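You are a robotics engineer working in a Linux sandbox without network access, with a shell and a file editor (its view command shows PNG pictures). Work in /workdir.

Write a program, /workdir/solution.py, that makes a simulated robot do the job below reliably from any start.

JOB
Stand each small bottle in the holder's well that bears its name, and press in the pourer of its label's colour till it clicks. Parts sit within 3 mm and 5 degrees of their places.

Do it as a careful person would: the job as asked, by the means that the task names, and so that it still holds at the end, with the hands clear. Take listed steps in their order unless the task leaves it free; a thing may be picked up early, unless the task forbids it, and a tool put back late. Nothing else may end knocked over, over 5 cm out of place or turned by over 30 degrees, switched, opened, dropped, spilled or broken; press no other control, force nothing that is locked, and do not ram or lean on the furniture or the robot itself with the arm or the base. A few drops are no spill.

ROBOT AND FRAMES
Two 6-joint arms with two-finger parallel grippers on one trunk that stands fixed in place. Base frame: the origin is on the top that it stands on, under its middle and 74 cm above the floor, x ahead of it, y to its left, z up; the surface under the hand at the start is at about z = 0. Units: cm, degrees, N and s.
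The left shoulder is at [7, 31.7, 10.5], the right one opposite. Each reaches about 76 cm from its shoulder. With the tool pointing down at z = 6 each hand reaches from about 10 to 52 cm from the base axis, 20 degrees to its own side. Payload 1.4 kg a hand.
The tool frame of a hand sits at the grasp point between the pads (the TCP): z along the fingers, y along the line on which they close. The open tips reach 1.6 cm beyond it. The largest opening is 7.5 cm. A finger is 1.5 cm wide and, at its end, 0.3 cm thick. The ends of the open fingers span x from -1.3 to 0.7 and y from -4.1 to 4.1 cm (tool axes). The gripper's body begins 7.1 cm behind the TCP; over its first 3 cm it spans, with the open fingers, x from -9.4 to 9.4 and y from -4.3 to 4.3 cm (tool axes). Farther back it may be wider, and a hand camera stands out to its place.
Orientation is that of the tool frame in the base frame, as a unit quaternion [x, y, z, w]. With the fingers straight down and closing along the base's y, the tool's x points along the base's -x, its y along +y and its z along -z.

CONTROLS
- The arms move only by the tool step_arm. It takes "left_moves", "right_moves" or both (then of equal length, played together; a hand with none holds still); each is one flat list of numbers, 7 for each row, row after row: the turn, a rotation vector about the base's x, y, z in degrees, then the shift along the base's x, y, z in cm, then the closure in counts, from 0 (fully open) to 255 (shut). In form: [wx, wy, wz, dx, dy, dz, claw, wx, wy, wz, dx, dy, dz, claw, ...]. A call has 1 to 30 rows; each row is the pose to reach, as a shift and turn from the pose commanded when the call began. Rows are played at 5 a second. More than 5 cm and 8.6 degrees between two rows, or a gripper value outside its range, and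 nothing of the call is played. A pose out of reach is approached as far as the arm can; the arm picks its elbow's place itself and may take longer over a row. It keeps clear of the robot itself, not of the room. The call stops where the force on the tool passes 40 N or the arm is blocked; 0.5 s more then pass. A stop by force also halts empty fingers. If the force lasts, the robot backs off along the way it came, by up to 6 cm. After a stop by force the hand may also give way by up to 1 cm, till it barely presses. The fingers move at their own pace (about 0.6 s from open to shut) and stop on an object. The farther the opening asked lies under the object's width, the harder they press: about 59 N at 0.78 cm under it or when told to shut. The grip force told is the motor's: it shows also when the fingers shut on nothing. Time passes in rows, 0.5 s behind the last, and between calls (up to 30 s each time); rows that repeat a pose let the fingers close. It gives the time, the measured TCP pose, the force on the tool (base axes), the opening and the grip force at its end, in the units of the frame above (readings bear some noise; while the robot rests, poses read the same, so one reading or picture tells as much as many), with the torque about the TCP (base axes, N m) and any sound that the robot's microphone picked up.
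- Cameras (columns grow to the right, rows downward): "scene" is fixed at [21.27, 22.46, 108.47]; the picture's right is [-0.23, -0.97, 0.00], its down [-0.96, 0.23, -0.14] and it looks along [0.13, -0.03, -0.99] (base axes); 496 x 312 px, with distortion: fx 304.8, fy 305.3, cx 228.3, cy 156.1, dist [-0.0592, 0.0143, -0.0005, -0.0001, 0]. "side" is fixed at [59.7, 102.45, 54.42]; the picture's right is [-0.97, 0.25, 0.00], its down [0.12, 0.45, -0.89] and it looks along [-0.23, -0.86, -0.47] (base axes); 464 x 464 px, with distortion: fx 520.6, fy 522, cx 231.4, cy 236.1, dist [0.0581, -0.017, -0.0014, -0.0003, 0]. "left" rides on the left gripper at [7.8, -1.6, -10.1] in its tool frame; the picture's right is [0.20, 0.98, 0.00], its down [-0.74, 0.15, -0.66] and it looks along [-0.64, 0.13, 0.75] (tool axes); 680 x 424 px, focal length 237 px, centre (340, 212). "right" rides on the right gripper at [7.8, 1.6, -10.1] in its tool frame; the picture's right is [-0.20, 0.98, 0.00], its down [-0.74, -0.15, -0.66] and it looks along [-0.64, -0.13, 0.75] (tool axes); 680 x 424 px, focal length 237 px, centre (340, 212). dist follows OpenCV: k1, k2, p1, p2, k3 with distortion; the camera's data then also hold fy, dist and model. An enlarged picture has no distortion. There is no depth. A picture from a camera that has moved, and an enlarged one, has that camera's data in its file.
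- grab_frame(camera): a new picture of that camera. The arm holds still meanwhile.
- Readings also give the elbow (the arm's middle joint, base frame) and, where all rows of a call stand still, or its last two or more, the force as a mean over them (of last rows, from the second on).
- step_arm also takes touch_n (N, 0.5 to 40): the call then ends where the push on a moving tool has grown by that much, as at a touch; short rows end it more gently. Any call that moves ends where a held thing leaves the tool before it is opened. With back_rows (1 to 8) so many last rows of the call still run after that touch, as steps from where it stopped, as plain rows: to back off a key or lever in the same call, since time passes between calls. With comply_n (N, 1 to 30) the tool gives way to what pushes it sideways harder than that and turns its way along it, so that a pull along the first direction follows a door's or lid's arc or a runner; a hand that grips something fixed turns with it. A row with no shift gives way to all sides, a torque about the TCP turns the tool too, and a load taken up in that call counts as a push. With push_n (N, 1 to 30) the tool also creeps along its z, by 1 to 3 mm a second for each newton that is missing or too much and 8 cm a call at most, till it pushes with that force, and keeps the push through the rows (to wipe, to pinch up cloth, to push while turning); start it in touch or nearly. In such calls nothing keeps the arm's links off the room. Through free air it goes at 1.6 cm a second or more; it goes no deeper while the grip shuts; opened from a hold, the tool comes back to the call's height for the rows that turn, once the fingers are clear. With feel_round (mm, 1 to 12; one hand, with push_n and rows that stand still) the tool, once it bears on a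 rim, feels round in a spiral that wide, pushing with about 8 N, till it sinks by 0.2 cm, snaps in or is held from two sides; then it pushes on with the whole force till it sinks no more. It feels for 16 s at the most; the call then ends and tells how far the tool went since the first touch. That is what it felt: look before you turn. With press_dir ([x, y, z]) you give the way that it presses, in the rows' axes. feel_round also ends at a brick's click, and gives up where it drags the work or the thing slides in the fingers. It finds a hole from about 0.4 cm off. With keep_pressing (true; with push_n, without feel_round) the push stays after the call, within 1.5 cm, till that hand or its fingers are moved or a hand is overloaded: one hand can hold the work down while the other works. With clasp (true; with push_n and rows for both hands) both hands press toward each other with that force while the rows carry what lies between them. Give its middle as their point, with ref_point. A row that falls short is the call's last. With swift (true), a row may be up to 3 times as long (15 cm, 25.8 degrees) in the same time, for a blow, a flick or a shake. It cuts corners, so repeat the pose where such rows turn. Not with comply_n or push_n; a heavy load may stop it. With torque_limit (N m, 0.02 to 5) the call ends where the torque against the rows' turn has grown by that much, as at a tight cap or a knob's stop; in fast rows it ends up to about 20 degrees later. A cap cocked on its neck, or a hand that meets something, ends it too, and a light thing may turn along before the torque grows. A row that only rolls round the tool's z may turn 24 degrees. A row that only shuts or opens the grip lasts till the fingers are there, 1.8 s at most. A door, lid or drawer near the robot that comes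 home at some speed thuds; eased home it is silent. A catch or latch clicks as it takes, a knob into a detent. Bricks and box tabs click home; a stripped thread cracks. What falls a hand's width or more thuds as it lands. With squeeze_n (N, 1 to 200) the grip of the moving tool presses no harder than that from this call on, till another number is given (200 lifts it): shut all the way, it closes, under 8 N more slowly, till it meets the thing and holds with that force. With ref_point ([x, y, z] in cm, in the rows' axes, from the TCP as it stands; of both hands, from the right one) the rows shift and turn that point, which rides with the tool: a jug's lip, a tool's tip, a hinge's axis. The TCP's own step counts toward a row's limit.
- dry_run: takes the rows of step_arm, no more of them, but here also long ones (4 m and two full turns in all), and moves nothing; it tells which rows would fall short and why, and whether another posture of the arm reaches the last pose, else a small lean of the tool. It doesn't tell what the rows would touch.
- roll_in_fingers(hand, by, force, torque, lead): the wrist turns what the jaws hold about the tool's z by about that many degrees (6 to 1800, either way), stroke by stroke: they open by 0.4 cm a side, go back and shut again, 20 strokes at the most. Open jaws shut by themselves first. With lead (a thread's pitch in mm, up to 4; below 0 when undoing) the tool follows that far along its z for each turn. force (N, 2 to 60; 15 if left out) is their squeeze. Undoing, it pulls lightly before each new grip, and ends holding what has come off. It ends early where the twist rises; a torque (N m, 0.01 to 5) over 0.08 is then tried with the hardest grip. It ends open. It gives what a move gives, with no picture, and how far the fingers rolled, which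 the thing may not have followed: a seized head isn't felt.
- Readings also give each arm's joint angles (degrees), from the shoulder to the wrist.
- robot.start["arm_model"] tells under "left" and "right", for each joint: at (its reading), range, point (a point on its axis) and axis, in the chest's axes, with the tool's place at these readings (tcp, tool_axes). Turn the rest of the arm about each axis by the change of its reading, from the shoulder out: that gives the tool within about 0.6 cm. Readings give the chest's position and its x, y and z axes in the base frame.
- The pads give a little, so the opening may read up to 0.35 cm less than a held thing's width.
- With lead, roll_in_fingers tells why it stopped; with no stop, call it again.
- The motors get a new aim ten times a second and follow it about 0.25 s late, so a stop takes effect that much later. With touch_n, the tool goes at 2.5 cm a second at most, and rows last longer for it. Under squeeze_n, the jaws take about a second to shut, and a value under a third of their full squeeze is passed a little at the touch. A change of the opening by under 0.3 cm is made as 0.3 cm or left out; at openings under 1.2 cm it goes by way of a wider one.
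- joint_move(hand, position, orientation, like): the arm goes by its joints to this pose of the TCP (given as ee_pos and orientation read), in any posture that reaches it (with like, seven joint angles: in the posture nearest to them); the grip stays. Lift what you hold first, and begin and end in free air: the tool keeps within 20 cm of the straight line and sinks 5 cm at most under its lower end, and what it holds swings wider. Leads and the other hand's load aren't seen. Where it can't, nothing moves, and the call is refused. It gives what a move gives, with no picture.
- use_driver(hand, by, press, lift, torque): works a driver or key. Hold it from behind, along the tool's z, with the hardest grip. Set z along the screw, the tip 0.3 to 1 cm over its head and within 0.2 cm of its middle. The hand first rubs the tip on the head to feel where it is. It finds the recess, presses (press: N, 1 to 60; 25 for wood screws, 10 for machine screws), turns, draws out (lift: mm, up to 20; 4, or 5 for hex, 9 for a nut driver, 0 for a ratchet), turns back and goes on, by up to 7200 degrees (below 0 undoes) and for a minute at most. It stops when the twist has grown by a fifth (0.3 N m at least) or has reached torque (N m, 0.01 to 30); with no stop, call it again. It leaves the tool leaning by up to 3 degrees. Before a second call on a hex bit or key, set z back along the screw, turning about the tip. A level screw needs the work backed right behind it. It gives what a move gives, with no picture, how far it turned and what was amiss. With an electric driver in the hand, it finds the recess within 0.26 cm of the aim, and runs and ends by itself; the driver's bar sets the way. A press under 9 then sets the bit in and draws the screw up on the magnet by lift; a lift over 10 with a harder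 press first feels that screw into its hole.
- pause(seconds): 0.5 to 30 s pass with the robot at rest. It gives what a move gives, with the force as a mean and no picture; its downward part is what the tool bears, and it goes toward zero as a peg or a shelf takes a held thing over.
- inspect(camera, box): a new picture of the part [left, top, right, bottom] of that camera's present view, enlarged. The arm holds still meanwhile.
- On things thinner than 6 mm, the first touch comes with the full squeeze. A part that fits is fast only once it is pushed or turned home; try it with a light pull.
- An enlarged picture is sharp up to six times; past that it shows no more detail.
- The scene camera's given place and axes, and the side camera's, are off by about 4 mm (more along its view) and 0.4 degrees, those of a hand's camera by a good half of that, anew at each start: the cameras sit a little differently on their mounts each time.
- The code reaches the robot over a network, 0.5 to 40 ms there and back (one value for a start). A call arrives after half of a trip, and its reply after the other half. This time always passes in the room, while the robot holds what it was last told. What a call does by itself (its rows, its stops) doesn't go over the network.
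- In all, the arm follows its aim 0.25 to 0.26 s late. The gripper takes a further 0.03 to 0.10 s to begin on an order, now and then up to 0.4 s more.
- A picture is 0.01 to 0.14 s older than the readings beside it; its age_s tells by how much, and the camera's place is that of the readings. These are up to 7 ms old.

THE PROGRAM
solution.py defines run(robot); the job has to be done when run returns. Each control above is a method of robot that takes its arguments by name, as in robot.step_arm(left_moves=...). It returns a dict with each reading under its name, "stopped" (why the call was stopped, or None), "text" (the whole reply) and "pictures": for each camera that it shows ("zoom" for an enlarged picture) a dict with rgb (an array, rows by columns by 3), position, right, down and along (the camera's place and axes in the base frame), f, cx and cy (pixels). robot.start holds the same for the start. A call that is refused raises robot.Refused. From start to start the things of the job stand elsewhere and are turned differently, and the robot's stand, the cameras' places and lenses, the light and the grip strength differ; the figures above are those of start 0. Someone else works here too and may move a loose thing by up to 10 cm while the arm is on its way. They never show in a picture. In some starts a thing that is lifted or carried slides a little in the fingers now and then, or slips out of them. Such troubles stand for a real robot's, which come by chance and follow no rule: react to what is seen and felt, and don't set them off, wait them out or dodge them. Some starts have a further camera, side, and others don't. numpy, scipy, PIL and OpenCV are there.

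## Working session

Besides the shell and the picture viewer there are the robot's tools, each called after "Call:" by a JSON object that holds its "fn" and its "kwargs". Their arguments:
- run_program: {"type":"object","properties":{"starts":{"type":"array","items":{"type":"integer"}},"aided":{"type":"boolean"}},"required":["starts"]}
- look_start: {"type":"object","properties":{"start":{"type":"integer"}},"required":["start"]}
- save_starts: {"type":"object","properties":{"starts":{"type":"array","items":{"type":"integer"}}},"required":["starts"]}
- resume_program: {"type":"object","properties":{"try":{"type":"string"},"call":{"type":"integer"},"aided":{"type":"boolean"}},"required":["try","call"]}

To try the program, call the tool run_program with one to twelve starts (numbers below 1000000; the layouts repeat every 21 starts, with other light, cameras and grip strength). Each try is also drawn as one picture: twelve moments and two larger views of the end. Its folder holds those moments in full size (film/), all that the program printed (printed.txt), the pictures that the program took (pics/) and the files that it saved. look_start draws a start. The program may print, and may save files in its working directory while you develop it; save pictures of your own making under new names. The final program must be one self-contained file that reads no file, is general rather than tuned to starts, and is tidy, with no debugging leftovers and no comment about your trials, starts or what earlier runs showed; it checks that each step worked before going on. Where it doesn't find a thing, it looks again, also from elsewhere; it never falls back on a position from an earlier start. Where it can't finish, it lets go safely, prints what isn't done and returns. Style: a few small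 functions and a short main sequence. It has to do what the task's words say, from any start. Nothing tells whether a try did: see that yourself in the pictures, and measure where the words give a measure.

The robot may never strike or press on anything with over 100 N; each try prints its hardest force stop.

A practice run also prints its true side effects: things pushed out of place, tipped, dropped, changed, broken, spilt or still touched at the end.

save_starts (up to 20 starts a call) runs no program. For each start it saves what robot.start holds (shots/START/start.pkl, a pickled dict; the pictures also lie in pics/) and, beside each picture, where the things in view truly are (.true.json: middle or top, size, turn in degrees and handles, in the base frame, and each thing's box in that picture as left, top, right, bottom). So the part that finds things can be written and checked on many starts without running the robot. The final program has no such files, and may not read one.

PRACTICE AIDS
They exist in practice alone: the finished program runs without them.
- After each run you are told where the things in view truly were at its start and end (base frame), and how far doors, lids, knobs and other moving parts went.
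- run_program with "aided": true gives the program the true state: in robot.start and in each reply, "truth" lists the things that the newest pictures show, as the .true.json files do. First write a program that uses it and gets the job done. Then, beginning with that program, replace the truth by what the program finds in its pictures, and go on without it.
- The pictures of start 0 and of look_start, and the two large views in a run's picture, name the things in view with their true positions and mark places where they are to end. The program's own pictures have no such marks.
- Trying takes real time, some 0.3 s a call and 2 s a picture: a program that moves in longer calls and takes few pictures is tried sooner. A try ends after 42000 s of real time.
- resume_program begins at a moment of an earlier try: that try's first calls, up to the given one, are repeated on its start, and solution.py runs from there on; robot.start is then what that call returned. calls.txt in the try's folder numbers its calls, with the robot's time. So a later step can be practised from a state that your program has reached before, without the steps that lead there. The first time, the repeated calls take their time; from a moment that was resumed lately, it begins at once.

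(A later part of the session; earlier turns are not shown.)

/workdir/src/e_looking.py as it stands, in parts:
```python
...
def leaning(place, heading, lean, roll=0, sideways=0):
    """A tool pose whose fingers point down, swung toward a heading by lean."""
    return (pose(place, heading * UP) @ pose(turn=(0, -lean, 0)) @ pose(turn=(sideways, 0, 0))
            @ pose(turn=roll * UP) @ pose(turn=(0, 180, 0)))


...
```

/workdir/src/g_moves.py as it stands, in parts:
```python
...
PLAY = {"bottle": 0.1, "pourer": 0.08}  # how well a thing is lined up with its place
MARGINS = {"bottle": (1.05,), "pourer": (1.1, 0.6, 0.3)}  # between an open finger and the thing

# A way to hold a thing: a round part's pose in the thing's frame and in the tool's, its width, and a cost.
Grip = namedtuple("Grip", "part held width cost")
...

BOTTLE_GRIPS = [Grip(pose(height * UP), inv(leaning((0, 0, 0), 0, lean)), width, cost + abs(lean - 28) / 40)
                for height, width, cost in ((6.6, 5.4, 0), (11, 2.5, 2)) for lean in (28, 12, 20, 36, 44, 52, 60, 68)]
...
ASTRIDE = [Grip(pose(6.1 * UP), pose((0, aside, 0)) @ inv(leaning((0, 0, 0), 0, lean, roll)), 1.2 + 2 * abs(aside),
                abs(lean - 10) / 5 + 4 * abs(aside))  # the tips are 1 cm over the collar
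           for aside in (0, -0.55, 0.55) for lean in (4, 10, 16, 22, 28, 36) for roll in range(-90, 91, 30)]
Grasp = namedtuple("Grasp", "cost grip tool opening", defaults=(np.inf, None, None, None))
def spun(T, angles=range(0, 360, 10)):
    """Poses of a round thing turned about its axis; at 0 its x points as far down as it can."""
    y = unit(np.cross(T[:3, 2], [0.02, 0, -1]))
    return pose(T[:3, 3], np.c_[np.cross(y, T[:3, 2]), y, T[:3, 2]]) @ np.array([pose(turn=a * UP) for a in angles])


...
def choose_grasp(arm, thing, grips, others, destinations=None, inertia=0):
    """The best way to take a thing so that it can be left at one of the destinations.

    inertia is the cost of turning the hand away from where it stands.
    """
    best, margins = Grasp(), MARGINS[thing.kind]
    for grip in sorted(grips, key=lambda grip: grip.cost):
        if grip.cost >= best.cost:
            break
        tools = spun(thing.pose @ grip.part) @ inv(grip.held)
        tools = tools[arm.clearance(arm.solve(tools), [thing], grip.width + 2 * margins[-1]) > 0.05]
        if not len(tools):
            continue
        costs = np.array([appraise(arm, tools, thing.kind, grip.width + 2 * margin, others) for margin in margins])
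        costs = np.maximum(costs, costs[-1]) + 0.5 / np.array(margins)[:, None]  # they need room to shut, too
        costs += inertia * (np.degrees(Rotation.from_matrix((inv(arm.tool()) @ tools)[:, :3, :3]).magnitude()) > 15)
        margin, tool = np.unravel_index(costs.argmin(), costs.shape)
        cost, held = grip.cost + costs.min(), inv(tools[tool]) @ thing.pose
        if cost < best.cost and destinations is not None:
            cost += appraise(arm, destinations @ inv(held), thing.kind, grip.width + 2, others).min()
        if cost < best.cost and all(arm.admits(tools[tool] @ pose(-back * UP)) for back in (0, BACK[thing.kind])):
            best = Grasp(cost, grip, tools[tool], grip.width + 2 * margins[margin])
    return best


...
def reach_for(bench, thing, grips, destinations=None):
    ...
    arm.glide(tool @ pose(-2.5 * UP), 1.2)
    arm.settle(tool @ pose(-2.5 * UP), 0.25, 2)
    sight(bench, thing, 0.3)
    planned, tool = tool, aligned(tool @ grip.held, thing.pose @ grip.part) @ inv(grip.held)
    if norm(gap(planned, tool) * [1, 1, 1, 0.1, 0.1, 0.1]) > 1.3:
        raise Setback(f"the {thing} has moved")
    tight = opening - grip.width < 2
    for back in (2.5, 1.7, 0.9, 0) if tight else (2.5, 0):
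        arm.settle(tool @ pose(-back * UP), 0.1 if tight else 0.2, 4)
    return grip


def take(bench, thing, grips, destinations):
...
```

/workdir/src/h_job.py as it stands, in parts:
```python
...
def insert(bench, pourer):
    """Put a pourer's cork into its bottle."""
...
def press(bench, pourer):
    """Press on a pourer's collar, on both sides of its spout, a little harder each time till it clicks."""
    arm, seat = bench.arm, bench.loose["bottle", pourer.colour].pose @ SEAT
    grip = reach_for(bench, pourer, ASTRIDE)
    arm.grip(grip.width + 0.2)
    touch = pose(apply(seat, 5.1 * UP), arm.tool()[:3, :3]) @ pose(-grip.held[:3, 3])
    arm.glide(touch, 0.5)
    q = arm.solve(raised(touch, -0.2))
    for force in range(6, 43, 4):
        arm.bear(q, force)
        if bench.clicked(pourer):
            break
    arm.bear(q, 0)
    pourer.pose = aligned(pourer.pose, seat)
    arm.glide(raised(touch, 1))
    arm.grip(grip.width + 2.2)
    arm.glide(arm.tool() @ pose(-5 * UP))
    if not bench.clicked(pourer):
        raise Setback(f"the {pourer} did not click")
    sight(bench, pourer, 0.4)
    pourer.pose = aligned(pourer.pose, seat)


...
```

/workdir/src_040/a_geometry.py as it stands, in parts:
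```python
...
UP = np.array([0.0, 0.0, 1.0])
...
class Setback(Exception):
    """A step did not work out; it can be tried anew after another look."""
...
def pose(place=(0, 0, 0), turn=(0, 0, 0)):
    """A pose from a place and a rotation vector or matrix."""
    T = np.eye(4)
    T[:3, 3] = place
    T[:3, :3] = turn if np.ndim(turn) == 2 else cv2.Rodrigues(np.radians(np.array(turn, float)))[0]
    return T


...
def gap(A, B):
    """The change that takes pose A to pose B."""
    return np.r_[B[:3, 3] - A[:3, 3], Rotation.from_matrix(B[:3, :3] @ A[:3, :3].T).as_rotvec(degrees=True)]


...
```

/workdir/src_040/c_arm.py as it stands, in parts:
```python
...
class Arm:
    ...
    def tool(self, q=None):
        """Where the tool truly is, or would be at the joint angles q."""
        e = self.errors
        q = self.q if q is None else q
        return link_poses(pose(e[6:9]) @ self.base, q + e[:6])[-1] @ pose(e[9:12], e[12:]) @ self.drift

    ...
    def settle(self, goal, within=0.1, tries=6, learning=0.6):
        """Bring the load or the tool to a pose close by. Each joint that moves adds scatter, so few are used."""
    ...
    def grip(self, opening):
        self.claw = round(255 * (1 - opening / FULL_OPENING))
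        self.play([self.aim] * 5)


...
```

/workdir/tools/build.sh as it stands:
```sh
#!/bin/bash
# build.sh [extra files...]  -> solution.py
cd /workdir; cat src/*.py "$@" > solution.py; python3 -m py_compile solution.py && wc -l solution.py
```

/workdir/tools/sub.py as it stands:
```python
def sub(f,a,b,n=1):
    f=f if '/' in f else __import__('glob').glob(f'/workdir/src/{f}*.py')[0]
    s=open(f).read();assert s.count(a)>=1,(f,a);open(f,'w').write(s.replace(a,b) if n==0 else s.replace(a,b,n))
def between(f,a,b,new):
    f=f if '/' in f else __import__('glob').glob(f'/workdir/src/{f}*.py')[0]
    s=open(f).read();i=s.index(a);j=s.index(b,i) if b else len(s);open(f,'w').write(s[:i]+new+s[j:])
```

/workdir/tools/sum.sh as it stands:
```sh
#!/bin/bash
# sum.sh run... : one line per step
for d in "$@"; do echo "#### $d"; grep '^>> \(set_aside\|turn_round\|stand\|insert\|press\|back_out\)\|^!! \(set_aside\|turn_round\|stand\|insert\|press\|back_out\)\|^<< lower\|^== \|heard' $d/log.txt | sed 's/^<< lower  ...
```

```bash
cd /workdir; python3 - <<'E'
import sys;sys.path.insert(0,'tools')
from sub import *
sub('g','''MARGINS = {"bottle": (1.05,), "pourer": (1.1, 0.6, 0.3)}  # between an open finger and the thing
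''','')
between('g','# A way to hold a thing','BOTTLE_GRIPS =','''# A way to hold a thing: a round part's pose in the thing's frame and in the tool's, its width, a cost, and the
# margins that may be left between the part and an open finger.
Grip = namedtuple("Grip", "part held width cost margins", defaults=[(1.05,)])


def pourer_grips(part, depth, width, cost, rolls=(0, 180)):
    """At a roll of 0 the camera is on the cork's side."""
    return [Grip(part, pose(depth * UP) @ inv(leaning((0, 0, 0), 0, lean, roll)), width, cost + abs(lean - 70) / 40,
                 (1.1, 0.6, 0.3)) for roll in rolls for lean in (70, 30, 40, 50, 60, 80, 90, 100, 110, 120, 130)]


''')
sub('g','''abs(lean - 10) / 5 + 4 * abs(aside))  # the tips are 1 cm over the collar''','''abs(lean - 10) / 5 + 4 * abs(aside), (1.7, 0.3))  # the tips are 1 cm over the collar''')
sub('g','''    best, margins = Grasp(), MARGINS[thing.kind]
''','''    best = Grasp()
''')
sub('g','''        tools = spun(thing.pose @ grip.part) @ inv(grip.held)
''','''        tools, margins = spun(thing.pose @ grip.part) @ inv(grip.held), grip.margins
''')
sub('g','''        arm.settle(tool @ pose(-back * UP), 0.1 if tight else 0.2, 4)
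''','''        arm.settle(tool @ pose(-back * UP), 0.1 if tight else 0.2, 4)
    if norm(gap(arm.tool(), tool)[:3]) > 1.5:
        raise Setback(f"the fingers did not get round the {thing}")
''')
sub('h','arm.grip(grip.width + 2.2)','arm.grip(grip.width + 2 * grip.margins[0])')
E
grep -n MARGINS src/*.py exp/dev.py exp/trace.py; tools/build.sh exp/dev.py exp/trace.py; awk 'length>120{print FILENAME": "FNR}' src/*.py
```

```text
1629 solution.py
```

Call:
{"fn": "run_program", "kwargs": {"starts": [126,145,148,149,150,152,153,155,156,157,158,159], "aided": true}}

```text
start 126: the program ran to its end; ended at 985 s after 657 calls; force stops 0; side effects: none; picture: runs/044_start126/film.png
truly, at the start (base frame, cm): spiced rum bottle middle [64.8, 38.5, 5.9], turned -44.0 degrees; peach syrup bottle middle [23.2, 47.4, 5.9], turned 108.0 degrees; basil syrup bottle middle [15.1, -2.6, 5.9], turned 103.0 degrees; cacao syrup bottle middle [36.1, 12.8, 5.9], turned -69.0 degrees; blue pourer middle [47.0, 20.4, 1.5], turned 143.0 degrees; orange pourer middle [57.6, 44.7, 1.5], turned 96.0 degrees; green pourer middle [53.9, 42.4, 1.4], turned -153.0 degrees; red pourer middle [44.9, 26.0, 1.5], turned -15.0 degrees; pourer block middle [24.0, 32.5, 1.4], turned -135.0 degrees; leaflet middle [56.0, 5.7, 13.3], turned -138.0 degrees
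truly, at the end (base frame, cm): spiced rum bottle middle [41.9, 32.8, 6.9], turned -56.0 degrees; peach syrup bottle middle [35.9, 26.6, 6.9], turned 83.0 degrees; basil syrup bottle middle [29.8, 20.6, 6.9], turned -153.0 degrees; cacao syrup bottle middle [23.9, 14.6, 6.9], turned -142.0 degrees; blue pourer middle [41.9, 32.7, 14.8], turned -21.0 degrees; orange pourer middle [35.9, 26.6, 14.8], turned 44.0 degrees; green pourer middle [29.8, 20.6, 14.8], turned -10.0 degrees; red pourer middle [23.8, 14.6, 14.8], turned -154.0 degrees; pourer block middle [24.0, 32.5, 1.4], turned -135.0 degrees; leaflet middle [56.0, 5.7, 13.3], turned -138.0 degrees
Setback: the red pourer is not where it was.
Setback: the arm was stopped: stopped in row 6 (left hand): the held thing left the tool; the commanded pose is now the measured one.

start 145: the program ran to its end; ended at 848 s after 625 calls; force stops 0; side effects: none; picture: runs/044_start145/film.png
truly, at the start (base frame, cm): spiced rum bottle middle [28.0, 12.0, 5.9], turned 135.0 degrees; peach syrup bottle middle [35.3, 3.8, 5.9], turned 42.0 degrees; basil syrup bottle middle [40.1, -4.6, 5.9], turned -82.0 degrees; cacao syrup bottle middle [70.0, -15.4, 5.9], turned 144.0 degrees; blue pourer middle [52.2, -54.4, 1.5], turned 24.0 degrees; orange pourer middle [39.4, -49.8, 1.5], turned -112.0 degrees; green pourer middle [21.7, 3.7, 1.5], turned 112.0 degrees; red pourer middle [16.8, -17.5, 1.5], turned -68.0 degrees; pourer block middle [31.1, -25.5, 1.4], turned -45.0 degrees; leaflet middle [53.4, 11.6, 13.3], turned -37.0 degrees
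truly, at the end (base frame, cm): spiced rum bottle middle [30.9, -7.6, 6.9], turned 113.0 degrees; peach syrup bottle middle [37.0, -13.6, 6.9], turned 9.0 degrees; basil syrup bottle middle [42.8, -19.6, 6.9], turned -144.0 degrees; cacao syrup bottle middle [48.9, -25.7, 6.9], turned -173.0 degrees; blue pourer middle [31.0, -7.5, 14.8], turned 76.0 degrees; orange pourer middle [37.0, -13.6, 14.8], turned 10.0 degrees; green pourer middle [42.9, -19.6, 14.8], turned 31.0 degrees; red pourer middle [49.0, -25.7, 14.8], turned -6.0 degrees; pourer block middle [31.1, -25.5, 1.4], turned -45.0 degrees
Setback: the orange pourer is not where it was.

start 148: the program ran to its end; ended at 1092 s after 795 calls; force stops 0; side effects: none; picture: runs/044_start148/film.png
truly, at the start (base frame, cm): spiced rum bottle middle [26.5, 12.8, 5.9], turned 95.0 degrees; peach syrup bottle middle [12.1, 6.2, 5.9], turned -68.0 degrees; basil syrup bottle middle [51.5, -9.6, 5.9], turned 152.0 degrees; cacao syrup bottle middle [43.7, -48.4, 5.9], turned 134.0 degrees; blue pourer middle [42.3, -20.3, 5.0], turned 15.0 degrees; orange pourer middle [33.9, 0.8, 1.5], turned 157.0 degrees; green pourer middle [54.5, -47.6, 1.5], turned -156.0 degrees; red pourer middle [34.0, -45.0, 1.5], turned 95.0 degrees; pourer block middle [31.1, -25.5, 1.4], turned -45.0 degrees; leaflet middle [64.2, 0.0, 13.3], turned -43.0 degrees
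truly, at the end (base frame, cm): spiced rum bottle middle [31.0, -7.6, 6.9], turned 73.0 degrees; peach syrup bottle middle [37.0, -13.6, 6.9], turned -164.0 degrees; basil syrup bottle middle [42.9, -19.6, 6.9], turned 140.0 degrees; cacao syrup bottle middle [48.9, -25.7, 6.9], turned 154.0 degrees; blue pourer middle [31.0, -7.5, 14.8], turned 33.0 degrees; orange pourer middle [37.0, -13.6, 14.8], turned -141.0 degrees; green pourer middle [42.9, -19.6, 14.8], turned 1.0 degrees; red pourer middle [49.0, -25.6, 14.8], turned 13.0 degrees; pourer block middle [31.1, -25.5, 1.4], turned -45.0 degrees
Setback: the orange pourer did not go in.
Setback: the arm was stopped: stopped in row 8 (right hand): the held thing left the tool; the commanded pose is now the measured one.

start 149: the program ran to its end; ended at 771 s after 669 calls; force stops 0; side effects: none; picture: runs/044_start149/film.png
truly, at the start (base frame, cm): spiced rum bottle middle [66.3, 28.5, 5.9], turned 54.0 degrees; peach syrup bottle middle [63.2, 41.3, 5.9], turned -58.0 degrees; basil syrup bottle middle [42.4, 5.1, 5.9], turned 121.0 degrees; cacao syrup bottle middle [26.9, 36.2, 5.9], turned 122.0 degrees; blue pourer middle [20.2, 21.8, 1.5], turned 86.0 degrees; orange pourer middle [38.4, 41.3, 1.5], turned -124.0 degrees; green pourer middle [23.7, 12.4, 1.5], turned 103.0 degrees; red pourer middle [29.7, -4.7, 1.5], turned -144.0 degrees; pourer block middle [31.1, 25.5, 1.4], turned -135.0 degrees; leaflet middle [63.2, 0.0, 13.3], turned -138.0 degrees
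truly, at the end (base frame, cm): spiced rum bottle middle [49.0, 25.6, 6.9], turned 56.0 degrees; peach syrup bottle middle [43.0, 19.6, 6.9], turned -54.0 degrees; basil syrup bottle middle [37.0, 13.7, 6.9], turned 174.0 degrees; cacao syrup bottle middle [30.9, 7.7, 6.9], turned 9.0 degrees; blue pourer middle [48.9, 25.6, 14.8], turned 121.0 degrees; orange pourer middle [43.0, 19.6, 14.8], turned 80.0 degrees; green pourer middle [37.0, 13.6, 14.8], turned -38.0 degrees; red pourer middle [30.9, 7.6, 14.8], turned -41.0 degrees; pourer block middle [31.1, 25.5, 1.4], turned -135.0 degrees

start 150: the program ran to its end; ended at 965 s after 730 calls; force stops 0; side effects: none; picture: runs/044_start150/film.png
truly, at the start (base frame, cm): spiced rum bottle middle [8.9, 11.7, 5.9], turned -47.0 degrees; peach syrup bottle middle [28.6, 13.6, 5.9], turned 59.0 degrees; basil syrup bottle middle [33.1, -31.5, 5.9], turned 52.0 degrees; cacao syrup bottle middle [41.0, -0.1, 5.9], turned -60.0 degrees; blue pourer middle [44.8, -12.8, 1.5], turned 3.0 degrees; orange pourer middle [14.6, -6.2, 1.5], turned 110.0 degrees; green pourer middle [47.3, -27.5, 1.5], turned -37.0 degrees; red pourer middle [16.0, -25.0, 1.5], turned 122.0 degrees; pourer block middle [21.7, -15.4, 1.4], turned -46.0 degrees; leaflet middle [56.7, 9.9, 13.3], turned -53.0 degrees
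truly, at the end (base frame, cm): spiced rum bottle middle [23.9, -0.5, 6.9], turned -100.0 degrees; peach syrup bottle middle [29.8, -6.6, 6.9], turned -9.0 degrees; basil syrup bottle middle [35.9, -12.6, 6.9], turned 39.0 degrees; cacao syrup bottle middle [41.9, -18.6, 6.9], turned -59.0 degrees; blue pourer middle [24.0, -0.4, 14.8], turned 49.0 degrees; orange pourer middle [29.9, -6.5, 14.8], turned 65.0 degrees; green pourer middle [36.0, -12.6, 14.8], turned 24.0 degrees; red pourer middle [41.9, -18.6, 14.8], turned 80.0 degrees; pourer block middle [21.7, -15.4, 1.4], turned -46.0 degrees
Setback: the arm was stopped: stopped in row 8 (right hand): the held thing left the tool; the commanded pose is now the measured one.

start 152: the program ran to its end; ended at 795 s after 570 calls; force stops 0; side effects: none; picture: runs/044_start152/film.png
truly, at the start (base frame, cm): spiced rum bottle middle [18.5, 5.9, 5.9], turned 84.0 degrees; peach syrup bottle middle [28.9, 9.9, 5.9], turned -102.0 degrees; basil syrup bottle middle [60.7, -45.5, 5.9], turned 44.0 degrees; cacao syrup bottle middle [52.5, -38.8, 5.9], turned -154.0 degrees; blue pourer middle [44.7, -9.8, 1.5], turned 174.0 degrees; orange pourer middle [54.1, -14.6, 1.5], turned -162.0 degrees; green pourer middle [32.7, -33.8, 1.5], turned -149.0 degrees; red pourer middle [37.7, 0.4, 1.5], turned -140.0 degrees; pourer block middle [31.1, -25.5, 1.4], turned -45.0 degrees; leaflet middle [64.4, -2.0, 13.3], turned -45.0 degrees
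truly, at the end (base frame, cm): spiced rum bottle middle [31.0, -7.6, 6.9], turned 53.0 degrees; peach syrup bottle middle [36.9, -13.7, 6.9], turned -175.0 degrees; basil syrup bottle middle [42.9, -19.7, 6.9], turned 100.0 degrees; cacao syrup bottle middle [48.9, -25.6, 6.9], turned -143.0 degrees; blue pourer middle [31.0, -7.6, 14.8], turned 106.0 degrees; orange pourer middle [36.9, -13.6, 14.8], turned 130.0 degrees; green pourer middle [43.0, -19.7, 14.8], turned -3.0 degrees; red pourer middle [49.0, -25.7, 14.8], turned -16.0 degrees; pourer block middle [31.1, -25.5, 1.4], turned -45.0 degrees

start 153: the program ran to its end; ended at 781 s after 628 calls; force stops 0; side effects: none; picture: runs/044_start153/film.png
truly, at the start (base frame, cm): spiced rum bottle middle [38.4, -3.9, 5.9], turned -27.0 degrees; peach syrup bottle middle [21.1, -31.4, 5.9], turned 154.0 degrees; basil syrup bottle middle [61.9, -34.4, 5.9], turned -52.0 degrees; cacao syrup bottle middle [56.6, -46.0, 5.9], turned -107.0 degrees; blue pourer middle [28.7, -44.0, 1.5], turned 28.0 degrees; orange pourer middle [43.3, -11.8, 1.5], turned 25.0 degrees; green pourer middle [14.7, -16.5, 1.5], turned 14.0 degrees; red pourer middle [29.5, -7.6, 3.1], turned -38.0 degrees; pourer block middle [31.1, -25.5, 1.4], turned -45.0 degrees; leaflet middle [55.4, 9.1, 13.3], turned -51.0 degrees
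truly, at the end (base frame, cm): spiced rum bottle middle [30.9, -7.7, 6.9], turned -25.0 degrees; peach syrup bottle middle [37.0, -13.6, 6.9], turned -178.0 degrees; basil syrup bottle middle [42.9, -19.7, 6.9], turned -10.0 degrees; cacao syrup bottle middle [49.0, -25.6, 6.9], turned -108.0 degrees; blue pourer middle [30.8, -7.7, 14.8], turned 143.0 degrees; orange pourer middle [37.0, -13.6, 14.8], turned -5.0 degrees; green pourer middle [42.9, -19.6, 14.8], turned 134.0 degrees; red pourer middle [49.0, -25.6, 14.8], turned 176.0 degrees; pourer block middle [31.1, -25.5, 1.4], turned -45.0 degrees

start 155: the program ran to its end; ended at 882 s after 725 calls; force stops 0; side effects: none; picture: runs/044_start155/film.png
truly, at the start (base frame, cm): spiced rum bottle middle [28.6, 9.2, 5.9], turned -154.0 degrees; peach syrup bottle middle [14.0, -7.0, 5.9], turned 62.0 degrees; basil syrup bottle middle [50.7, -20.7, 5.9], turned -147.0 degrees; cacao syrup bottle middle [59.1, -33.0, 5.9], turned -139.0 degrees; blue pourer middle [13.2, -21.7, 1.5], turned -129.0 degrees; orange pourer middle [42.6, -17.0, 1.5], turned -161.0 degrees; green pourer middle [16.2, -40.1, 1.5], turned -139.0 degrees; red pourer middle [31.6, -6.7, 1.5], turned 10.0 degrees; pourer block middle [27.6, -29.0, 1.4], turned -45.0 degrees; leaflet middle [61.8, -4.0, 13.3], turned -56.0 degrees
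truly, at the end (base frame, cm): spiced rum bottle middle [27.4, -11.1, 6.9], turned -175.0 degrees; peach syrup bottle middle [33.4, -17.2, 6.9], turned -19.0 degrees; basil syrup bottle middle [39.5, -23.2, 6.9], turned -167.0 degrees; cacao syrup bottle middle [45.4, -29.1, 6.9], turned -160.0 degrees; blue pourer middle [27.4, -11.1, 14.8], turned 10.0 degrees; orange pourer middle [33.4, -17.1, 14.8], turned 20.0 degrees; green pourer middle [39.5, -23.2, 14.8], turned -2.0 degrees; red pourer middle [45.4, -29.1, 14.8], turned 86.0 degrees; pourer block middle [27.6, -29.0, 1.4], turned -45.0 degrees

start 156: the program ran to its end; ended at 964 s after 671 calls; force stops 0; side effects: none; picture: runs/044_start156/film.png
truly, at the start (base frame, cm): spiced rum bottle middle [10.3, -11.0, 5.9], turned -21.0 degrees; peach syrup bottle middle [10.7, 4.5, 5.9], turned 133.0 degrees; basil syrup bottle middle [29.3, -51.9, 5.9], turned -134.0 degrees; cacao syrup bottle middle [49.4, -20.6, 5.9], turned 121.0 degrees; blue pourer middle [48.8, -39.3, 1.5], turned -24.0 degrees; orange pourer middle [25.1, 2.7, 1.5], turned -127.0 degrees; green pourer middle [36.8, -7.4, 1.5], turned 35.0 degrees; red pourer middle [17.9, -36.9, 1.5], turned 163.0 degrees; pourer block middle [24.0, -25.5, 1.4], turned -45.0 degrees; leaflet middle [58.2, -8.3, 13.3], turned -45.0 degrees
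truly, at the end (base frame, cm): spiced rum bottle middle [23.9, -7.6, 6.9], turned -12.0 degrees; peach syrup bottle middle [29.8, -13.6, 6.9], turned 54.0 degrees; basil syrup bottle middle [35.8, -19.6, 6.9], turned -105.0 degrees; cacao syrup bottle middle [41.8, -25.6, 6.9], turned 110.0 degrees; blue pourer middle [23.9, -7.5, 14.8], turned 116.0 degrees; orange pourer middle [29.8, -13.5, 14.8], turned 118.0 degrees; green pourer middle [35.9, -19.6, 14.8], turned 11.0 degrees; red pourer middle [41.8, -25.6, 14.8], turned 92.0 degrees; pourer block middle [24.0, -25.5, 1.4], turned -45.0 degrees
Setback: the arm was stopped: stopped in row 7 (right hand): the held thing left the tool; the commanded pose is now the measured one.

start 157: the program ran to its end; ended at 979 s after 724 calls; force stops 0; side effects: none; picture: runs/044_start157/film.png
truly, at the start (base frame, cm): spiced rum bottle middle [20.4, 13.8, 5.9], turned -57.0 degrees; peach syrup bottle middle [15.6, -20.8, 5.9], turned -127.0 degrees; basil syrup bottle middle [63.1, -20.7, 5.9], turned -149.0 degrees; cacao syrup bottle middle [54.0, -17.4, 5.9], turned -35.0 degrees; blue pourer middle [39.2, -16.1, 5.0], turned 89.0 degrees; orange pourer middle [32.7, 0.5, 1.5], turned -163.0 degrees; green pourer middle [25.8, -13.3, 1.5], turned 38.0 degrees; red pourer middle [43.7, -37.9, 1.5], turned 125.0 degrees; pourer block middle [27.6, -21.9, 1.4], turned -45.0 degrees; leaflet middle [58.5, 7.6, 13.3], turned -47.0 degrees
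truly, at the end (base frame, cm): spiced rum bottle middle [27.3, -4.1, 6.9], turned -93.0 degrees; peach syrup bottle middle [33.4, -10.1, 6.9], turned -137.0 degrees; basil syrup bottle middle [39.4, -16.0, 6.9], turned -119.0 degrees; cacao syrup bottle middle [45.4, -22.1, 6.9], turned -68.0 degrees; blue pourer middle [27.4, -4.1, 14.8], turned 45.0 degrees; orange pourer middle [33.4, -10.1, 14.8], turned 29.0 degrees; green pourer middle [39.4, -16.0, 14.8], turned 16.0 degrees; red pourer middle [45.4, -22.1, 14.8], turned 110.0 degrees; pourer block middle [27.6, -21.9, 1.4], turned -45.0 degrees
Setback: the arm was stopped: stopped in row 8 (right hand): the held thing left the tool; the commanded pose is now the measured one.

start 158: the program ran to its end; ended at 869 s after 713 calls; force stops 0; side effects: none; picture: runs/044_start158/film.png
truly, at the start (base frame, cm): spiced rum bottle middle [18.4, 13.6, 5.9], turned -168.0 degrees; peach syrup bottle middle [35.6, 1.8, 5.9], turned 30.0 degrees; basil syrup bottle middle [57.2, -17.8, 5.9], turned -129.0 degrees; cacao syrup bottle middle [59.5, -48.4, 5.9], turned -54.0 degrees; blue pourer middle [46.5, -8.1, 1.5], turned 92.0 degrees; orange pourer middle [36.5, -41.1, 1.5], turned -155.0 degrees; green pourer middle [25.2, -32.0, 1.5], turned 160.0 degrees; red pourer middle [19.2, -8.6, 1.5], turned 5.0 degrees; pourer block middle [31.1, -25.5, 1.4], turned -45.0 degrees; leaflet middle [63.2, 1.3, 13.3], turned -39.0 degrees
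truly, at the end (base frame, cm): spiced rum bottle middle [30.9, -7.6, 6.9], turned 162.0 degrees; peach syrup bottle middle [36.9, -13.7, 6.9], turned -27.0 degrees; basil syrup bottle middle [42.9, -19.6, 6.9], turned -166.0 degrees; cacao syrup bottle middle [48.9, -25.7, 6.9], turned 9.0 degrees; blue pourer middle [30.9, -7.6, 14.8], turned 87.0 degrees; orange pourer middle [36.9, -13.7, 14.8], turned 11.0 degrees; green pourer middle [42.8, -19.6, 14.8], turned -136.0 degrees; red pourer middle [49.0, -25.7, 14.8], turned 12.0 degrees; pourer block middle [31.1, -25.5, 1.4], turned -45.0 degrees
Setback: the orange pourer is not where it was.
Setback: the green pourer is not where it was.

start 159: the program ran to its end; ended at 813 s after 592 calls; force stops 0; side effects: none; picture: runs/044_start159/film.png
truly, at the start (base frame, cm): spiced rum bottle middle [11.8, 3.4, 5.9], turned 132.0 degrees; peach syrup bottle middle [27.0, 14.9, 5.9], turned 109.0 degrees; basil syrup bottle middle [33.6, 5.8, 5.9], turned 129.0 degrees; cacao syrup bottle middle [33.0, -31.6, 5.9], turned -174.0 degrees; blue pourer middle [35.6, -12.0, 5.0], turned 163.0 degrees; orange pourer middle [48.2, -16.2, 1.5], turned 31.0 degrees; green pourer middle [49.7, -30.3, 1.5], turned 130.0 degrees; red pourer middle [11.1, -7.5, 1.5], turned 128.0 degrees; pourer block middle [24.0, -18.4, 1.4], turned -45.0 degrees; leaflet middle [57.5, 6.5, 13.3], turned -54.0 degrees
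truly, at the end (base frame, cm): spiced rum bottle middle [23.9, -0.6, 6.9], turned 83.0 degrees; peach syrup bottle middle [29.9, -6.5, 6.9], turned 25.0 degrees; basil syrup bottle middle [35.8, -12.5, 6.9], turned 104.0 degrees; cacao syrup bottle middle [41.9, -18.6, 6.9], turned -176.0 degrees; blue pourer middle [24.0, -0.5, 14.8], turned 66.0 degrees; orange pourer middle [29.9, -6.5, 14.8], turned 86.0 degrees; green pourer middle [35.8, -12.5, 14.8], turned 166.0 degrees; red pourer middle [41.9, -18.6, 14.8], turned 133.0 degrees; pourer block middle [24.0, -18.4, 1.4], turned -45.0 degrees
```

```bash
cd /workdir; grep -H '^!! \(let_go\|reach_for\|feed\|line_up\).*\(not where\|did not\|not seen\|has moved\)' runs/04[1-4]*/log.txt | sed 's/runs.//; s/.log.txt//' ; echo; for d in runs/04[1-4]*; do tools/sum.sh $d | tail -1 | tr '|' '\n' | grep 'insert.*[0-9]\.[0-9]* [0-9]\.[0-9]' | sed "s|^|$(basename $d)|"; done; n=$(grep -n '^>> insert orange' runs/044_start148/log.txt | head -1 | cut -d: -f1); sed -n "$n,+70p" runs/044_start148/log.txt | cut -c1-200 | sed -n '14,70p'
```

```text
041_start119:!! let_go the orange pourer is not where it was
041_start122:!! let_go the red pourer is not where it was
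041_start123:!! line_up the blue bottle or its place is not seen
041_start123:!! feed the blue bottle or its place is not seen
042_start126:!! feed the green pourer did not go in
042_start129:!! reach_for the blue pourer is not where it was
043_start135:!! reach_for the red pourer is not where it was
043_start143:!! reach_for the blue pourer is not where it was
044_start126:!! reach_for the red pourer is not where it was
044_start145:!! let_go the orange pourer is not where it was
044_start148:!! feed the orange pourer did not go in
044_start158:!! let_go the orange pourer is not where it was
044_start158:!! reach_for the green pourer is not where it was

041_start118 insert greenP 0.84 2.38 
041_start119 insert greenP 1.37 1.40 
041_start120 insert orangeP 0.44 2.02 
041_start121 insert greenP 0.14 0.17 2.11 
042_start126 insert greenP 1.04 1.20 0.54 1.05 0.34 !!the greenP did not go in 
042_start127 insert orangeP 0.65 2.29 
042_start132 insert orangeP 0.51 2.16 
044_start148 insert orangeP 0.70 0.77 0.59 1.25 0.62 !!the orangeP did not go in 
044_start156 insert orangeP 0.70 2.39 
<< reach_for 11.8s (3, 1.0)
389 t=519.6 n5 held [34.11  0.4   2.68] aim-q [-0.21 -1.56  0.4  -0.62 -0.2  -0.35] F [0.92 1.67 0.02] op 2.91 
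390 t=521.7 n8 held [34.16 -2.28  4.6 ] aim-q [-0.16 -1.59 -0.86  0.42 -0.21 -0.35] F [ 0.  -0.1 -1.8] op 2.91 
<< take 14.9s 
>> bring
391 t=525.4 n15 held [ 37.36 -13.28  15.37] aim-q [-0.48 -0.48  0.91 -1.69  1.01 -0.44] F [1.  0.9 1.3] op 2.91 
<< bring 3.4s 
>> feed orange bottle
>> line_up orange bottle
 look d073 hand [-0.14  0.08 -0.01 -0.01 -0.02  0.03] | h 0.2  | po [0.39 0.33] [ 0.15 -0.04 -0.01  0.07 -0.09 -0.19] | bo [0.   0.76] [ 0.03 -0.01  0.    0.04  0.08  0.  ]
394 t=527.5 n7 held [ 37.59 -13.27  13.  ] aim-q [-0.18  0.38  0.92 -1.57  0.54 -0.46] F [-0.4 -0.5  1.1] op 2.91 
395 t=529.4 n7 held [ 37.54 -13.28  13.23] aim-q [-0.18 -0.55  0.66 -1.34  0.54 -0.36] F [ 1.2  1.1 -0.5] op 2.91 
 look d074 hand [ 0.07  0.03 -0.03  0.35  0.19  0.15] | h 1.1  | po [0.41 0.33] [ 0.07 -0.02 -0.02  0.03  0.07 -0.09] | bo [0.33 0.83] [-0.02  0.07 -0.01  0.   -0.    0.  ]
<< line_up 5.5s 
>> lower
398 t=531.5 n7 held [ 37.57 -13.14  12.87] aim-q [-0.21  0.53  0.57 -1.07  0.43 -0.47] F [-1.8 -0.3  1. ] op 2.91 
399 t=533.4 n7 held [ 37.71 -13.12  12.8 ] aim-q [-0.2   0.76  0.55  1.2   0.44  0.75] F [-1.2  0.6  2.9] op 2.88 
400 t=535.8 n9 held [ 38.15 -12.96  12.68] aim-q [-0.04  0.36  1.12  0.39  0.12  0.36] F [0.3 0.7 1.7] op 2.88 
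401 t=537.3 n5 held [ 37.86 -13.16  12.59] aim-q [ 0.4   0.33  0.41  5.03 -0.5   0.14] F [1.49 0.86 1.96] op 2.88 
402 t=538.6 n4 held [ 37.82 -13.13  12.53] aim-q [ 0.32  0.8   1.24  7.08 -0.52  0.15] F [1.46 0.23 3.87] op 2.88 
403 t=539.7 n3 held [ 37.79 -13.12  12.49] aim-q [ 0.29  1.04  1.7   8.02 -0.55  0.17] F [1.29 0.51 4.9 ] op 2.88 
404 t=540.9 n3 held [ 37.79 -13.12  12.49] aim-q [ 0.29  1.06  1.78  7.92 -0.55  0.17] F [1.4  0.62 5.32] op 2.88 
<< lower 10.6s 0.7026434751020716
405 t=545.0 n18 held [ 37.54 -13.28  13.45] aim-q [ 0.28 -0.43 -1.32  0.74 -0.58  0.18] F [-0.6 -0.3 -1.6] op 2.85 
>> line_up orange bottle
 look d075 hand [ 0.02 -0.06 -0.01  0.1   0.07  0.01] | h 0.8  | po [0.41 0.32] [ 0.03 -0.01 -0.04  0.01  0.13 -0.02] | bo [0.   0.86] [-0.01  0.03 -0.   -0.01  0.    0.  ]
408 t=547.3 n8 held [ 37.87 -12.93  13.35] aim-q [ 0.08  0.23 -0.92 -1.72  0.71  0.17] F [-1.  -2.4 -0.9] op 2.85 
409 t=549.4 n8 held [ 37.72 -12.87  13.29] aim-q [ 0.14  0.34 -0.94  0.78 -0.01  0.75] F [-0.5  0.3 -0.9] op 2.85 
410 t=551.5 n7 held [ 37.84 -13.21  13.18] aim-q [ 0.07  0.3  -0.89  0.49 -0.21  0.44] F [-0.6 -0.8 -1.3] op 2.85 
411 t=553.7 n8 held [ 37.77 -13.19  13.14] aim-q [ 0.25  0.29 -0.84  0.26 -0.33 -0.7 ] F [ 0.   0.1 -0.4] op 2.85 
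 look d076 hand [ 0.01  0.05  0.02  0.02 -0.05  0.05] | h 0.7  | po [0.44 0.32] [ 0.01 -0.   -0.04 -0.    0.1   0.01] | bo [0.17 0.85] [ 0.    0.   -0.    0.05  0.02  0.  ]
414 t=556.0 n8 held [ 37.89 -12.93  13.34] aim-q [-0.05  0.24 -0.76 -1.37  0.08 -0.29] F [-0.9 -0.3 -0.3] op 2.85 
415 t=558.1 n8 held [ 37.88 -13.06  13.3 ] aim-q [ 0.04  0.33 -0.77  0.83 -0.03  0.68] F [-0.3  0.1 -1.3] op 2.85 
416 t=560.0 n7 held [ 37.72 -13.18  13.02] aim-q [ 0.12  0.28 -0.74  0.23 -0.04 -0.48] F [-1.   0.1 -0.2] op 2.85 
417 t=562.1 n8 held [ 37.84 -13.06  13.2 ] aim-q [ 0.08  0.23 -0.72 -1.36 -0.01 -0.52] F [-1.4 -0.2 -0.4] op 2.85 
 look d077 hand [ 0.01 -0.05  0.01 -0.05  0.01 -0.07] | h 0.6  | po [0.44 0.32] [ 0.02  0.   -0.02 -0.    0.07  0.01] | bo [0.08 0.82] [-0.01 -0.   -0.    0.04 -0.01  0.  ]
<< line_up 20.4s 
>> lower
420 t=564.2 n7 held [ 37.92 -13.07  13.09] aim-q [ 0.11  0.54 -0.71 -1.07 -0.04 -0.71] F [-1.8 -1.1 -0.6] op 2.85 
421 t=566.4 n8 held [ 38.02 -12.96  12.7 ] aim-q [ 0.05  0.54  0.97 -0.55 -0.02 -0.57] F [-0.2 -0.7  1.7] op 2.85 
422 t=568.3 n7 held [ 38.11 -13.01  12.65] aim-q [ 0.26  0.73  0.87  1.65 -0.12 -0.47] F [-1.   1.3  1.9] op 2.85 
423 t=569.6 n4 held [ 38.02 -13.    12.59] aim-q [ 0.19  0.09  1.23  3.64 -0.11  0.54] F [1.74 0.21 2.65] op 2.85 
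424 t=570.9 n4 held [ 37.99 -13.08  12.45] aim-q [0.17 0.47 2.04 5.61 0.06 0.46] F [1.79 0.58 4.37] op 2.85 
425 t=572.0 n3 held [ 38.   -13.08  12.41] aim-q [0.18 0.81 2.49 6.65 0.05 0.47] F [1.96 0.54 6.06] op 2.85 
426 t=573.2 n3 held [ 38.   -13.08  12.41] aim-q [0.18 0.83 2.57 6.55 0.05 0.47] F [2.13 0.69 5.89] op 2.85 
<< lower 13.3s 0.7787715109309303
427 t=577.3 n18 held [ 37.92 -13.03  13.44] aim-q [ 0.42 -0.79 -1.17  0.76  0.17  0.52] F [ 0.1  0.  -1.9] op 2.85 
>> line_up orange bottle
 look d078 hand [ 0.03 -0.04 -0.04  0.07  0.07 -0.09] | h 0.4  | po [0.45 0.45] [ 0.1  -0.01 -0.03  0.01  0.26 -0.02] | bo [0.   0.86] [-0.02 -0.   -0.    0.01 -0.02 -0.  ]
430 t=579.2 n6 held [ 37.1  -13.27  13.09] aim-q [ 0.25 -0.43  0.66  0.63 -0.37 -0.36] F [1.7 0.6 0.2] op 2.82 
431 t=581.4 n8 held [ 37.28 -13.19  13.33] aim-q [ 0.15 -0.49  0.71 -1.14 -0.27  0.76] F [0.3 0.2 0.5] op 2.82 
432 t=583.5 n8 held [ 37.3  -13.3   13.28] aim-q [ 0.16 -0.45  0.63  0.89 -0.17  0.55] F [1.3 0.4 1.3] op 2.82 
433 t=585.4 n7 held [ 37.26 -13.38  13.22] aim-q [ 0.27 -0.36  0.56  0.82 -0.17 -0.72] F [ 0.6  0.  -0.2] op 2.82 
434 t=587.3 n7 held [ 37.05 -13.24  13.05] aim-q [ 0.05 -0.38  0.56  0.39 -0.07 -0.46] F [1.8 0.3 0.2] op 2.82 
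 look d079 hand [ 0.    0.03  0.05  0.03 -0.1   0.08] | h 1.1  | po [0.42 0.45] [ 0.02  0.   -0.06  0.    0.26  0.01] | bo [0.25 0.85] [ 0.01  0.02  0.    0.05  0.04 -0.  ]
437 t=589.6 n8 held [ 37.26 -13.31  13.19] aim-q [ 0.01  0.33  0.49 -1.29 -0.15 -0.36] F [ 0.4 -0.4  0.6] op 2.82 
 look d080 hand [ 0.   -0.   -0.01  0.02  0.02 -0.  ] | h 0.9  | po [0.45 0.46] [ 0.02  0.01 -0.06 -0.    0.24  0.01] | bo [0.1  0.86] [-0.01  0.01 -0.    0.05  0.02  0.  ]
```

```bash
cd /workdir; ls; cat tools/build.sh; wc -l src/*.py; cat src/a_geometry.py src/b_things.py
```

```text
__pycache__
exp
pics
runs
shots
solution.py
src
src_033
src_035
src_040
start0
tools
v
#!/bin/bash
# build.sh [extra files...]  -> solution.py
cd /workdir; cat src/*.py "$@" > solution.py; python3 -m py_compile solution.py && wc -l solution.py
   88 src/a_geometry.py
  108 src/b_things.py
  293 src/c_arm.py
  313 src/d_seeing.py
  128 src/e_looking.py
  117 src/f_bench.py
  295 src/g_moves.py
  178 src/h_job.py
 1520 total
"""Stand four bottles in their named wells and press a pourer of the same colour into each.

Lengths are in cm and angles in degrees. A pose is a 4 x 4 matrix in the base frame.
"""
import itertools
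from collections import Counter, namedtuple
from contextlib import suppress
from dataclasses import dataclass

import cv2
import numpy as np
from numpy.linalg import inv, norm
from scipy.optimize import least_squares
from scipy.sparse.csgraph import dijkstra
from scipy.spatial.transform import Rotation

COLOURS = ("blue", "orange", "green", "red")  # in the leaflet's order
WELLS = (-12.75, -4.25, 4.25, 12.75)
HOLDER_TOP, WELL_FLOOR, WELL_RADIUS = 3.4, 1.0, 2.8
BLOCK_TOP = 2.8
MOUTH = 11.8  # above the bottle's foot
CORK, COLLAR = 2.0, 2.75  # the cork's length and the collar's middle, from the cork's end
UP = np.array([0.0, 0.0, 1.0])
RANDOM = np.random.default_rng(0)


class Setback(Exception):
    """A step did not work out; it can be tried anew after another look."""


class NoWay(Setback):
    """A step cannot be begun as things stand; nothing has been touched."""


# ---------------------------------------------------------------- geometry

def pose(place=(0, 0, 0), turn=(0, 0, 0)):
    """A pose from a place and a rotation vector or matrix."""
    T = np.eye(4)
    T[:3, 3] = place
    T[:3, :3] = turn if np.ndim(turn) == 2 else cv2.Rodrigues(np.radians(np.array(turn, float)))[0]
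    return T


def apply(T, points):
    return np.asarray(points) @ np.swapaxes(T[..., :3, :3], -1, -2) + (T[:3, 3] if T.ndim == 2 else T[:, None, :3, 3])


def nudged(T, change):
    """T, shifted by change[:3] and turned about its own origin by change[3:]."""
    return pose(T[:3, 3] + change[:3], change[3:]) @ pose(turn=T[:3, :3])


def gap(A, B):
    """The change that takes pose A to pose B."""
    return np.r_[B[:3, 3] - A[:3, 3], Rotation.from_matrix(B[:3, :3] @ A[:3, :3].T).as_rotvec(degrees=True)]


def raised(T, height):
    return pose(height * UP) @ T


def aligned(T, goal):
    """The pose with goal's place and axis that is turned least from T."""
    return pose(goal[:3, 3], Rotation.align_vectors([goal[:3, 2]], [T[:3, 2]])[0].as_matrix() @ T[:3, :3])


def unit(v):
    return v / (norm(v, axis=-1, keepdims=True) + 1e-9)


def tilt(T):
    return np.degrees(np.arccos(np.clip(T[2, 2], -1, 1)))


def ramp(x, low, high):
    return np.clip((x - low) / (high - low), 0, 1)


def ring(radius, z, x=0.0, corners=32):
    a = (np.arange(corners) + 0.5) * 2 * np.pi / corners
    return np.c_[x + radius * np.cos(a), radius * np.sin(a), np.full(corners, z)]


def cuboid(xs, ys, zs):
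    return np.array(list(itertools.product(xs, ys, zs)), float)


# ---------------------------------------------------------------- things

@dataclass(eq=False)
class Thing:
    kind: str
    pose: np.ndarray
    colour: object = None  # for the holder, the colours of its four name labels
    votes: object = 0  # for a pourer, what speaks for each turn of its spout, in steps of 10 degrees

    def __str__(self):
        return f"{self.colour} {self.kind}"

    def middle(self):
        return apply(self.pose, MIDDLES.get(self.kind, 0) * UP)


SEAT = pose((MOUTH - CORK) * UP)  # of a pourer, in its bottle's frame
LYING = {"pourer": pose((-COLLAR, 0, 1.5), (0, 90, 0)), "bottle": pose((-4.7, 0, 2.72), (0, 90, 0))}
TABLE = Thing("level", pose())
CROWD = Thing("level", pose(MOUTH * UP))  # above it, nothing is in the way that has yet to be found


# A convex part of one shade. Its form is "solid", "hole" (the shade is round it), or one that is given by two
# rings: "drum", or "band" if its ends are of another shade.
Patch = namedtuple("Patch", "corners shade form roughness", defaults=("solid", 0))


def outlines(thing):
    """The patches that a thing shows."""
    c = thing.colour
    if thing.kind == "bottle":
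        return [Patch(np.r_[ring(2.73, 2.5), ring(2.73, 6.85)], c, "band"),
                Patch(np.r_[ring(1.28, 9.52), ring(1.28, 10.8)], c, "drum")]
    if thing.kind == "pourer":
        return [Patch(np.r_[ring(1.48, 2.04), ring(1.48, 3.46)], c, "drum", 0.05),
                Patch(np.r_[ring(0.58, 0.0), ring(0.615, 0.25), ring(0.615, CORK)], "dark")]
    if thing.kind == "block":
        return [Patch(cuboid((-10, 10), (-2.5, 2.5), (0, BLOCK_TOP)), "slate")]
    if thing.kind == "fingers":
        return [Patch(FINGER * [1, side, 1], "slate") for side in (-1, 1)]
    if thing.kind == "leaflet":
        return [Patch(np.array([[x, y, z] for x in (-21, 21) for y, z in ((0, 0.3), (15.1, 26.5))]), "paper")]
    patches = []
    for x, label, ends in zip(WELLS, c, ((-17.5, -8.5), (-8.5, 0), (0, 8.5), (8.5, 17.5))):
        patches += [Patch(cuboid((x - 3.6, x + 3.6), (-5.7, -3.6), [HOLDER_TOP]), label),
                    Patch(cuboid(ends, (-6, 4), [HOLDER_TOP]), "wood"),
                    Patch(ring(WELL_RADIUS, HOLDER_TOP - 0.25, x), "wood", "hole")]
    return patches


def fallen(thing):
    return thing.kind == "bottle" and tilt(thing.pose) > 45


def moved(thing, change):
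    """A thing's pose after a shift and a turn about its middle."""
    middle = pose(MIDDLES.get(thing.kind, 0) * UP)
    return nudged(thing.pose @ middle, change) @ inv(middle)


MIDDLES = {"pourer": COLLAR, "bottle": 6}
FINGER = np.array([(0.6, 3.76, 1.5), (0.6, 4, 1.45), (0.65, 4.41, -1), (-0.8, 3.76, 1.2), (-4.15, 3.76, -3.5)])
FINGER_SHADOWS = [np.array([(x, y, z) for z, back, thick in ends for x in (back, 0.75) for y in (-0.06, thick)])
                  for ends in (((1.65, -0.8, 0.35), (-1, -2.7, 0.75)), ((-1, -2.7, 0.75), (-6.4, -7, 2.6)))]
SPOUT = np.c_[[0, 0, 0.08, 0.22, 0.38, 0.55, 0.85, 1.12, 1.36], np.zeros(9), np.linspace(4.1, 7.7, 9)]
SPOUT_RADII = np.linspace(0.42, 0.26, 9)[:, None]
RESTS = (  # a pourer's collar height and tilt: on the table, in a well, on the block or holder, in a bottle
    (1.5, 90), (1.7, 118), (1.65, 66), (2.65, 68), (3.65, 0), (4.6, 90), (13.6, 0), (15, 0))
BALLS = {  # x, y, z, radius: stand-ins for a carried thing
    "bottle": np.array([[0, 0, 6.5, 2.9], [0, 0, 3, 2.9], [0, 0, 10.7, 1.5]]
                       + [[*p, 0.8] for p in ring(2.0, 0.8, corners=8)]),
    "pourer": np.array([[0, 0, 0.7, 0.75], [0, 0, COLLAR, 1.5], [0, 0, 4.7, 0.6], [0.5, 0, 6.3, 0.6],
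                        [1.3, 0, 7.6, 0.5]])}


def solid(local, middle, half):
    """Distance of points from a box (three half sizes) or an upright cylinder (radius, half height)."""
    d = np.abs(local - middle)
    if len(half) == 2:
        d = np.stack([np.hypot(d[..., 0], d[..., 1]), d[..., 2]], -1)
    d = d - half
    return norm(np.maximum(d, 0), axis=-1) + np.minimum(d.max(-1), 0)


def distance(thing, points):
    """Distance of points from a thing's surface."""
    p = apply(inv(thing.pose), points)
    if thing.kind == "bottle":
        return np.min([solid(p, (0, 0, 4.2), (2.75, 4.2)), solid(p, (0, 0, 8.6), (2.0, 0.4)),
                       solid(p, (0, 0, 10), (1.3, 1.8))], axis=0)
    if thing.kind == "pourer":
        return np.min([solid(p, (0, 0, 1), (0.77, 1)), solid(p, (0, 0, COLLAR), (1.5, 0.75))]
                      + [norm(p - point, axis=-1) - 0.45 for point in SPOUT[::2]], axis=0)
    if thing.kind == "block":
        return solid(p, (0, 0, 1.4), (10, 2.5, 1.4))
    if thing.kind == "leaflet":
        return np.minimum(solid(apply(pose(turn=(30, 0, 0)), p), (0, 10, 15), (21.5, 10.3, 16)), 16 - p[..., 1])
    if thing.kind == "level":
        return p[..., 2]
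    if thing.kind == "pole":
        return np.minimum(solid(p, (0, 0, 5), (4.8, 5)), solid(p, (-1.5, 0, 50), (3.5, 50)))
    if thing.kind == "arm":
        return solid(p, (18, 0, 25), (28, 7, 25))
    off_well = np.hypot(np.abs(np.abs(p[..., 0]) - 8.5) - 4.25, p[..., 1])
    hollow = np.minimum(WELL_RADIUS - off_well, p[..., 2] - WELL_FLOOR)
    return np.maximum(solid(p, (0, -1, 0), (17.5, 5, HOLDER_TOP)), hollow)
```

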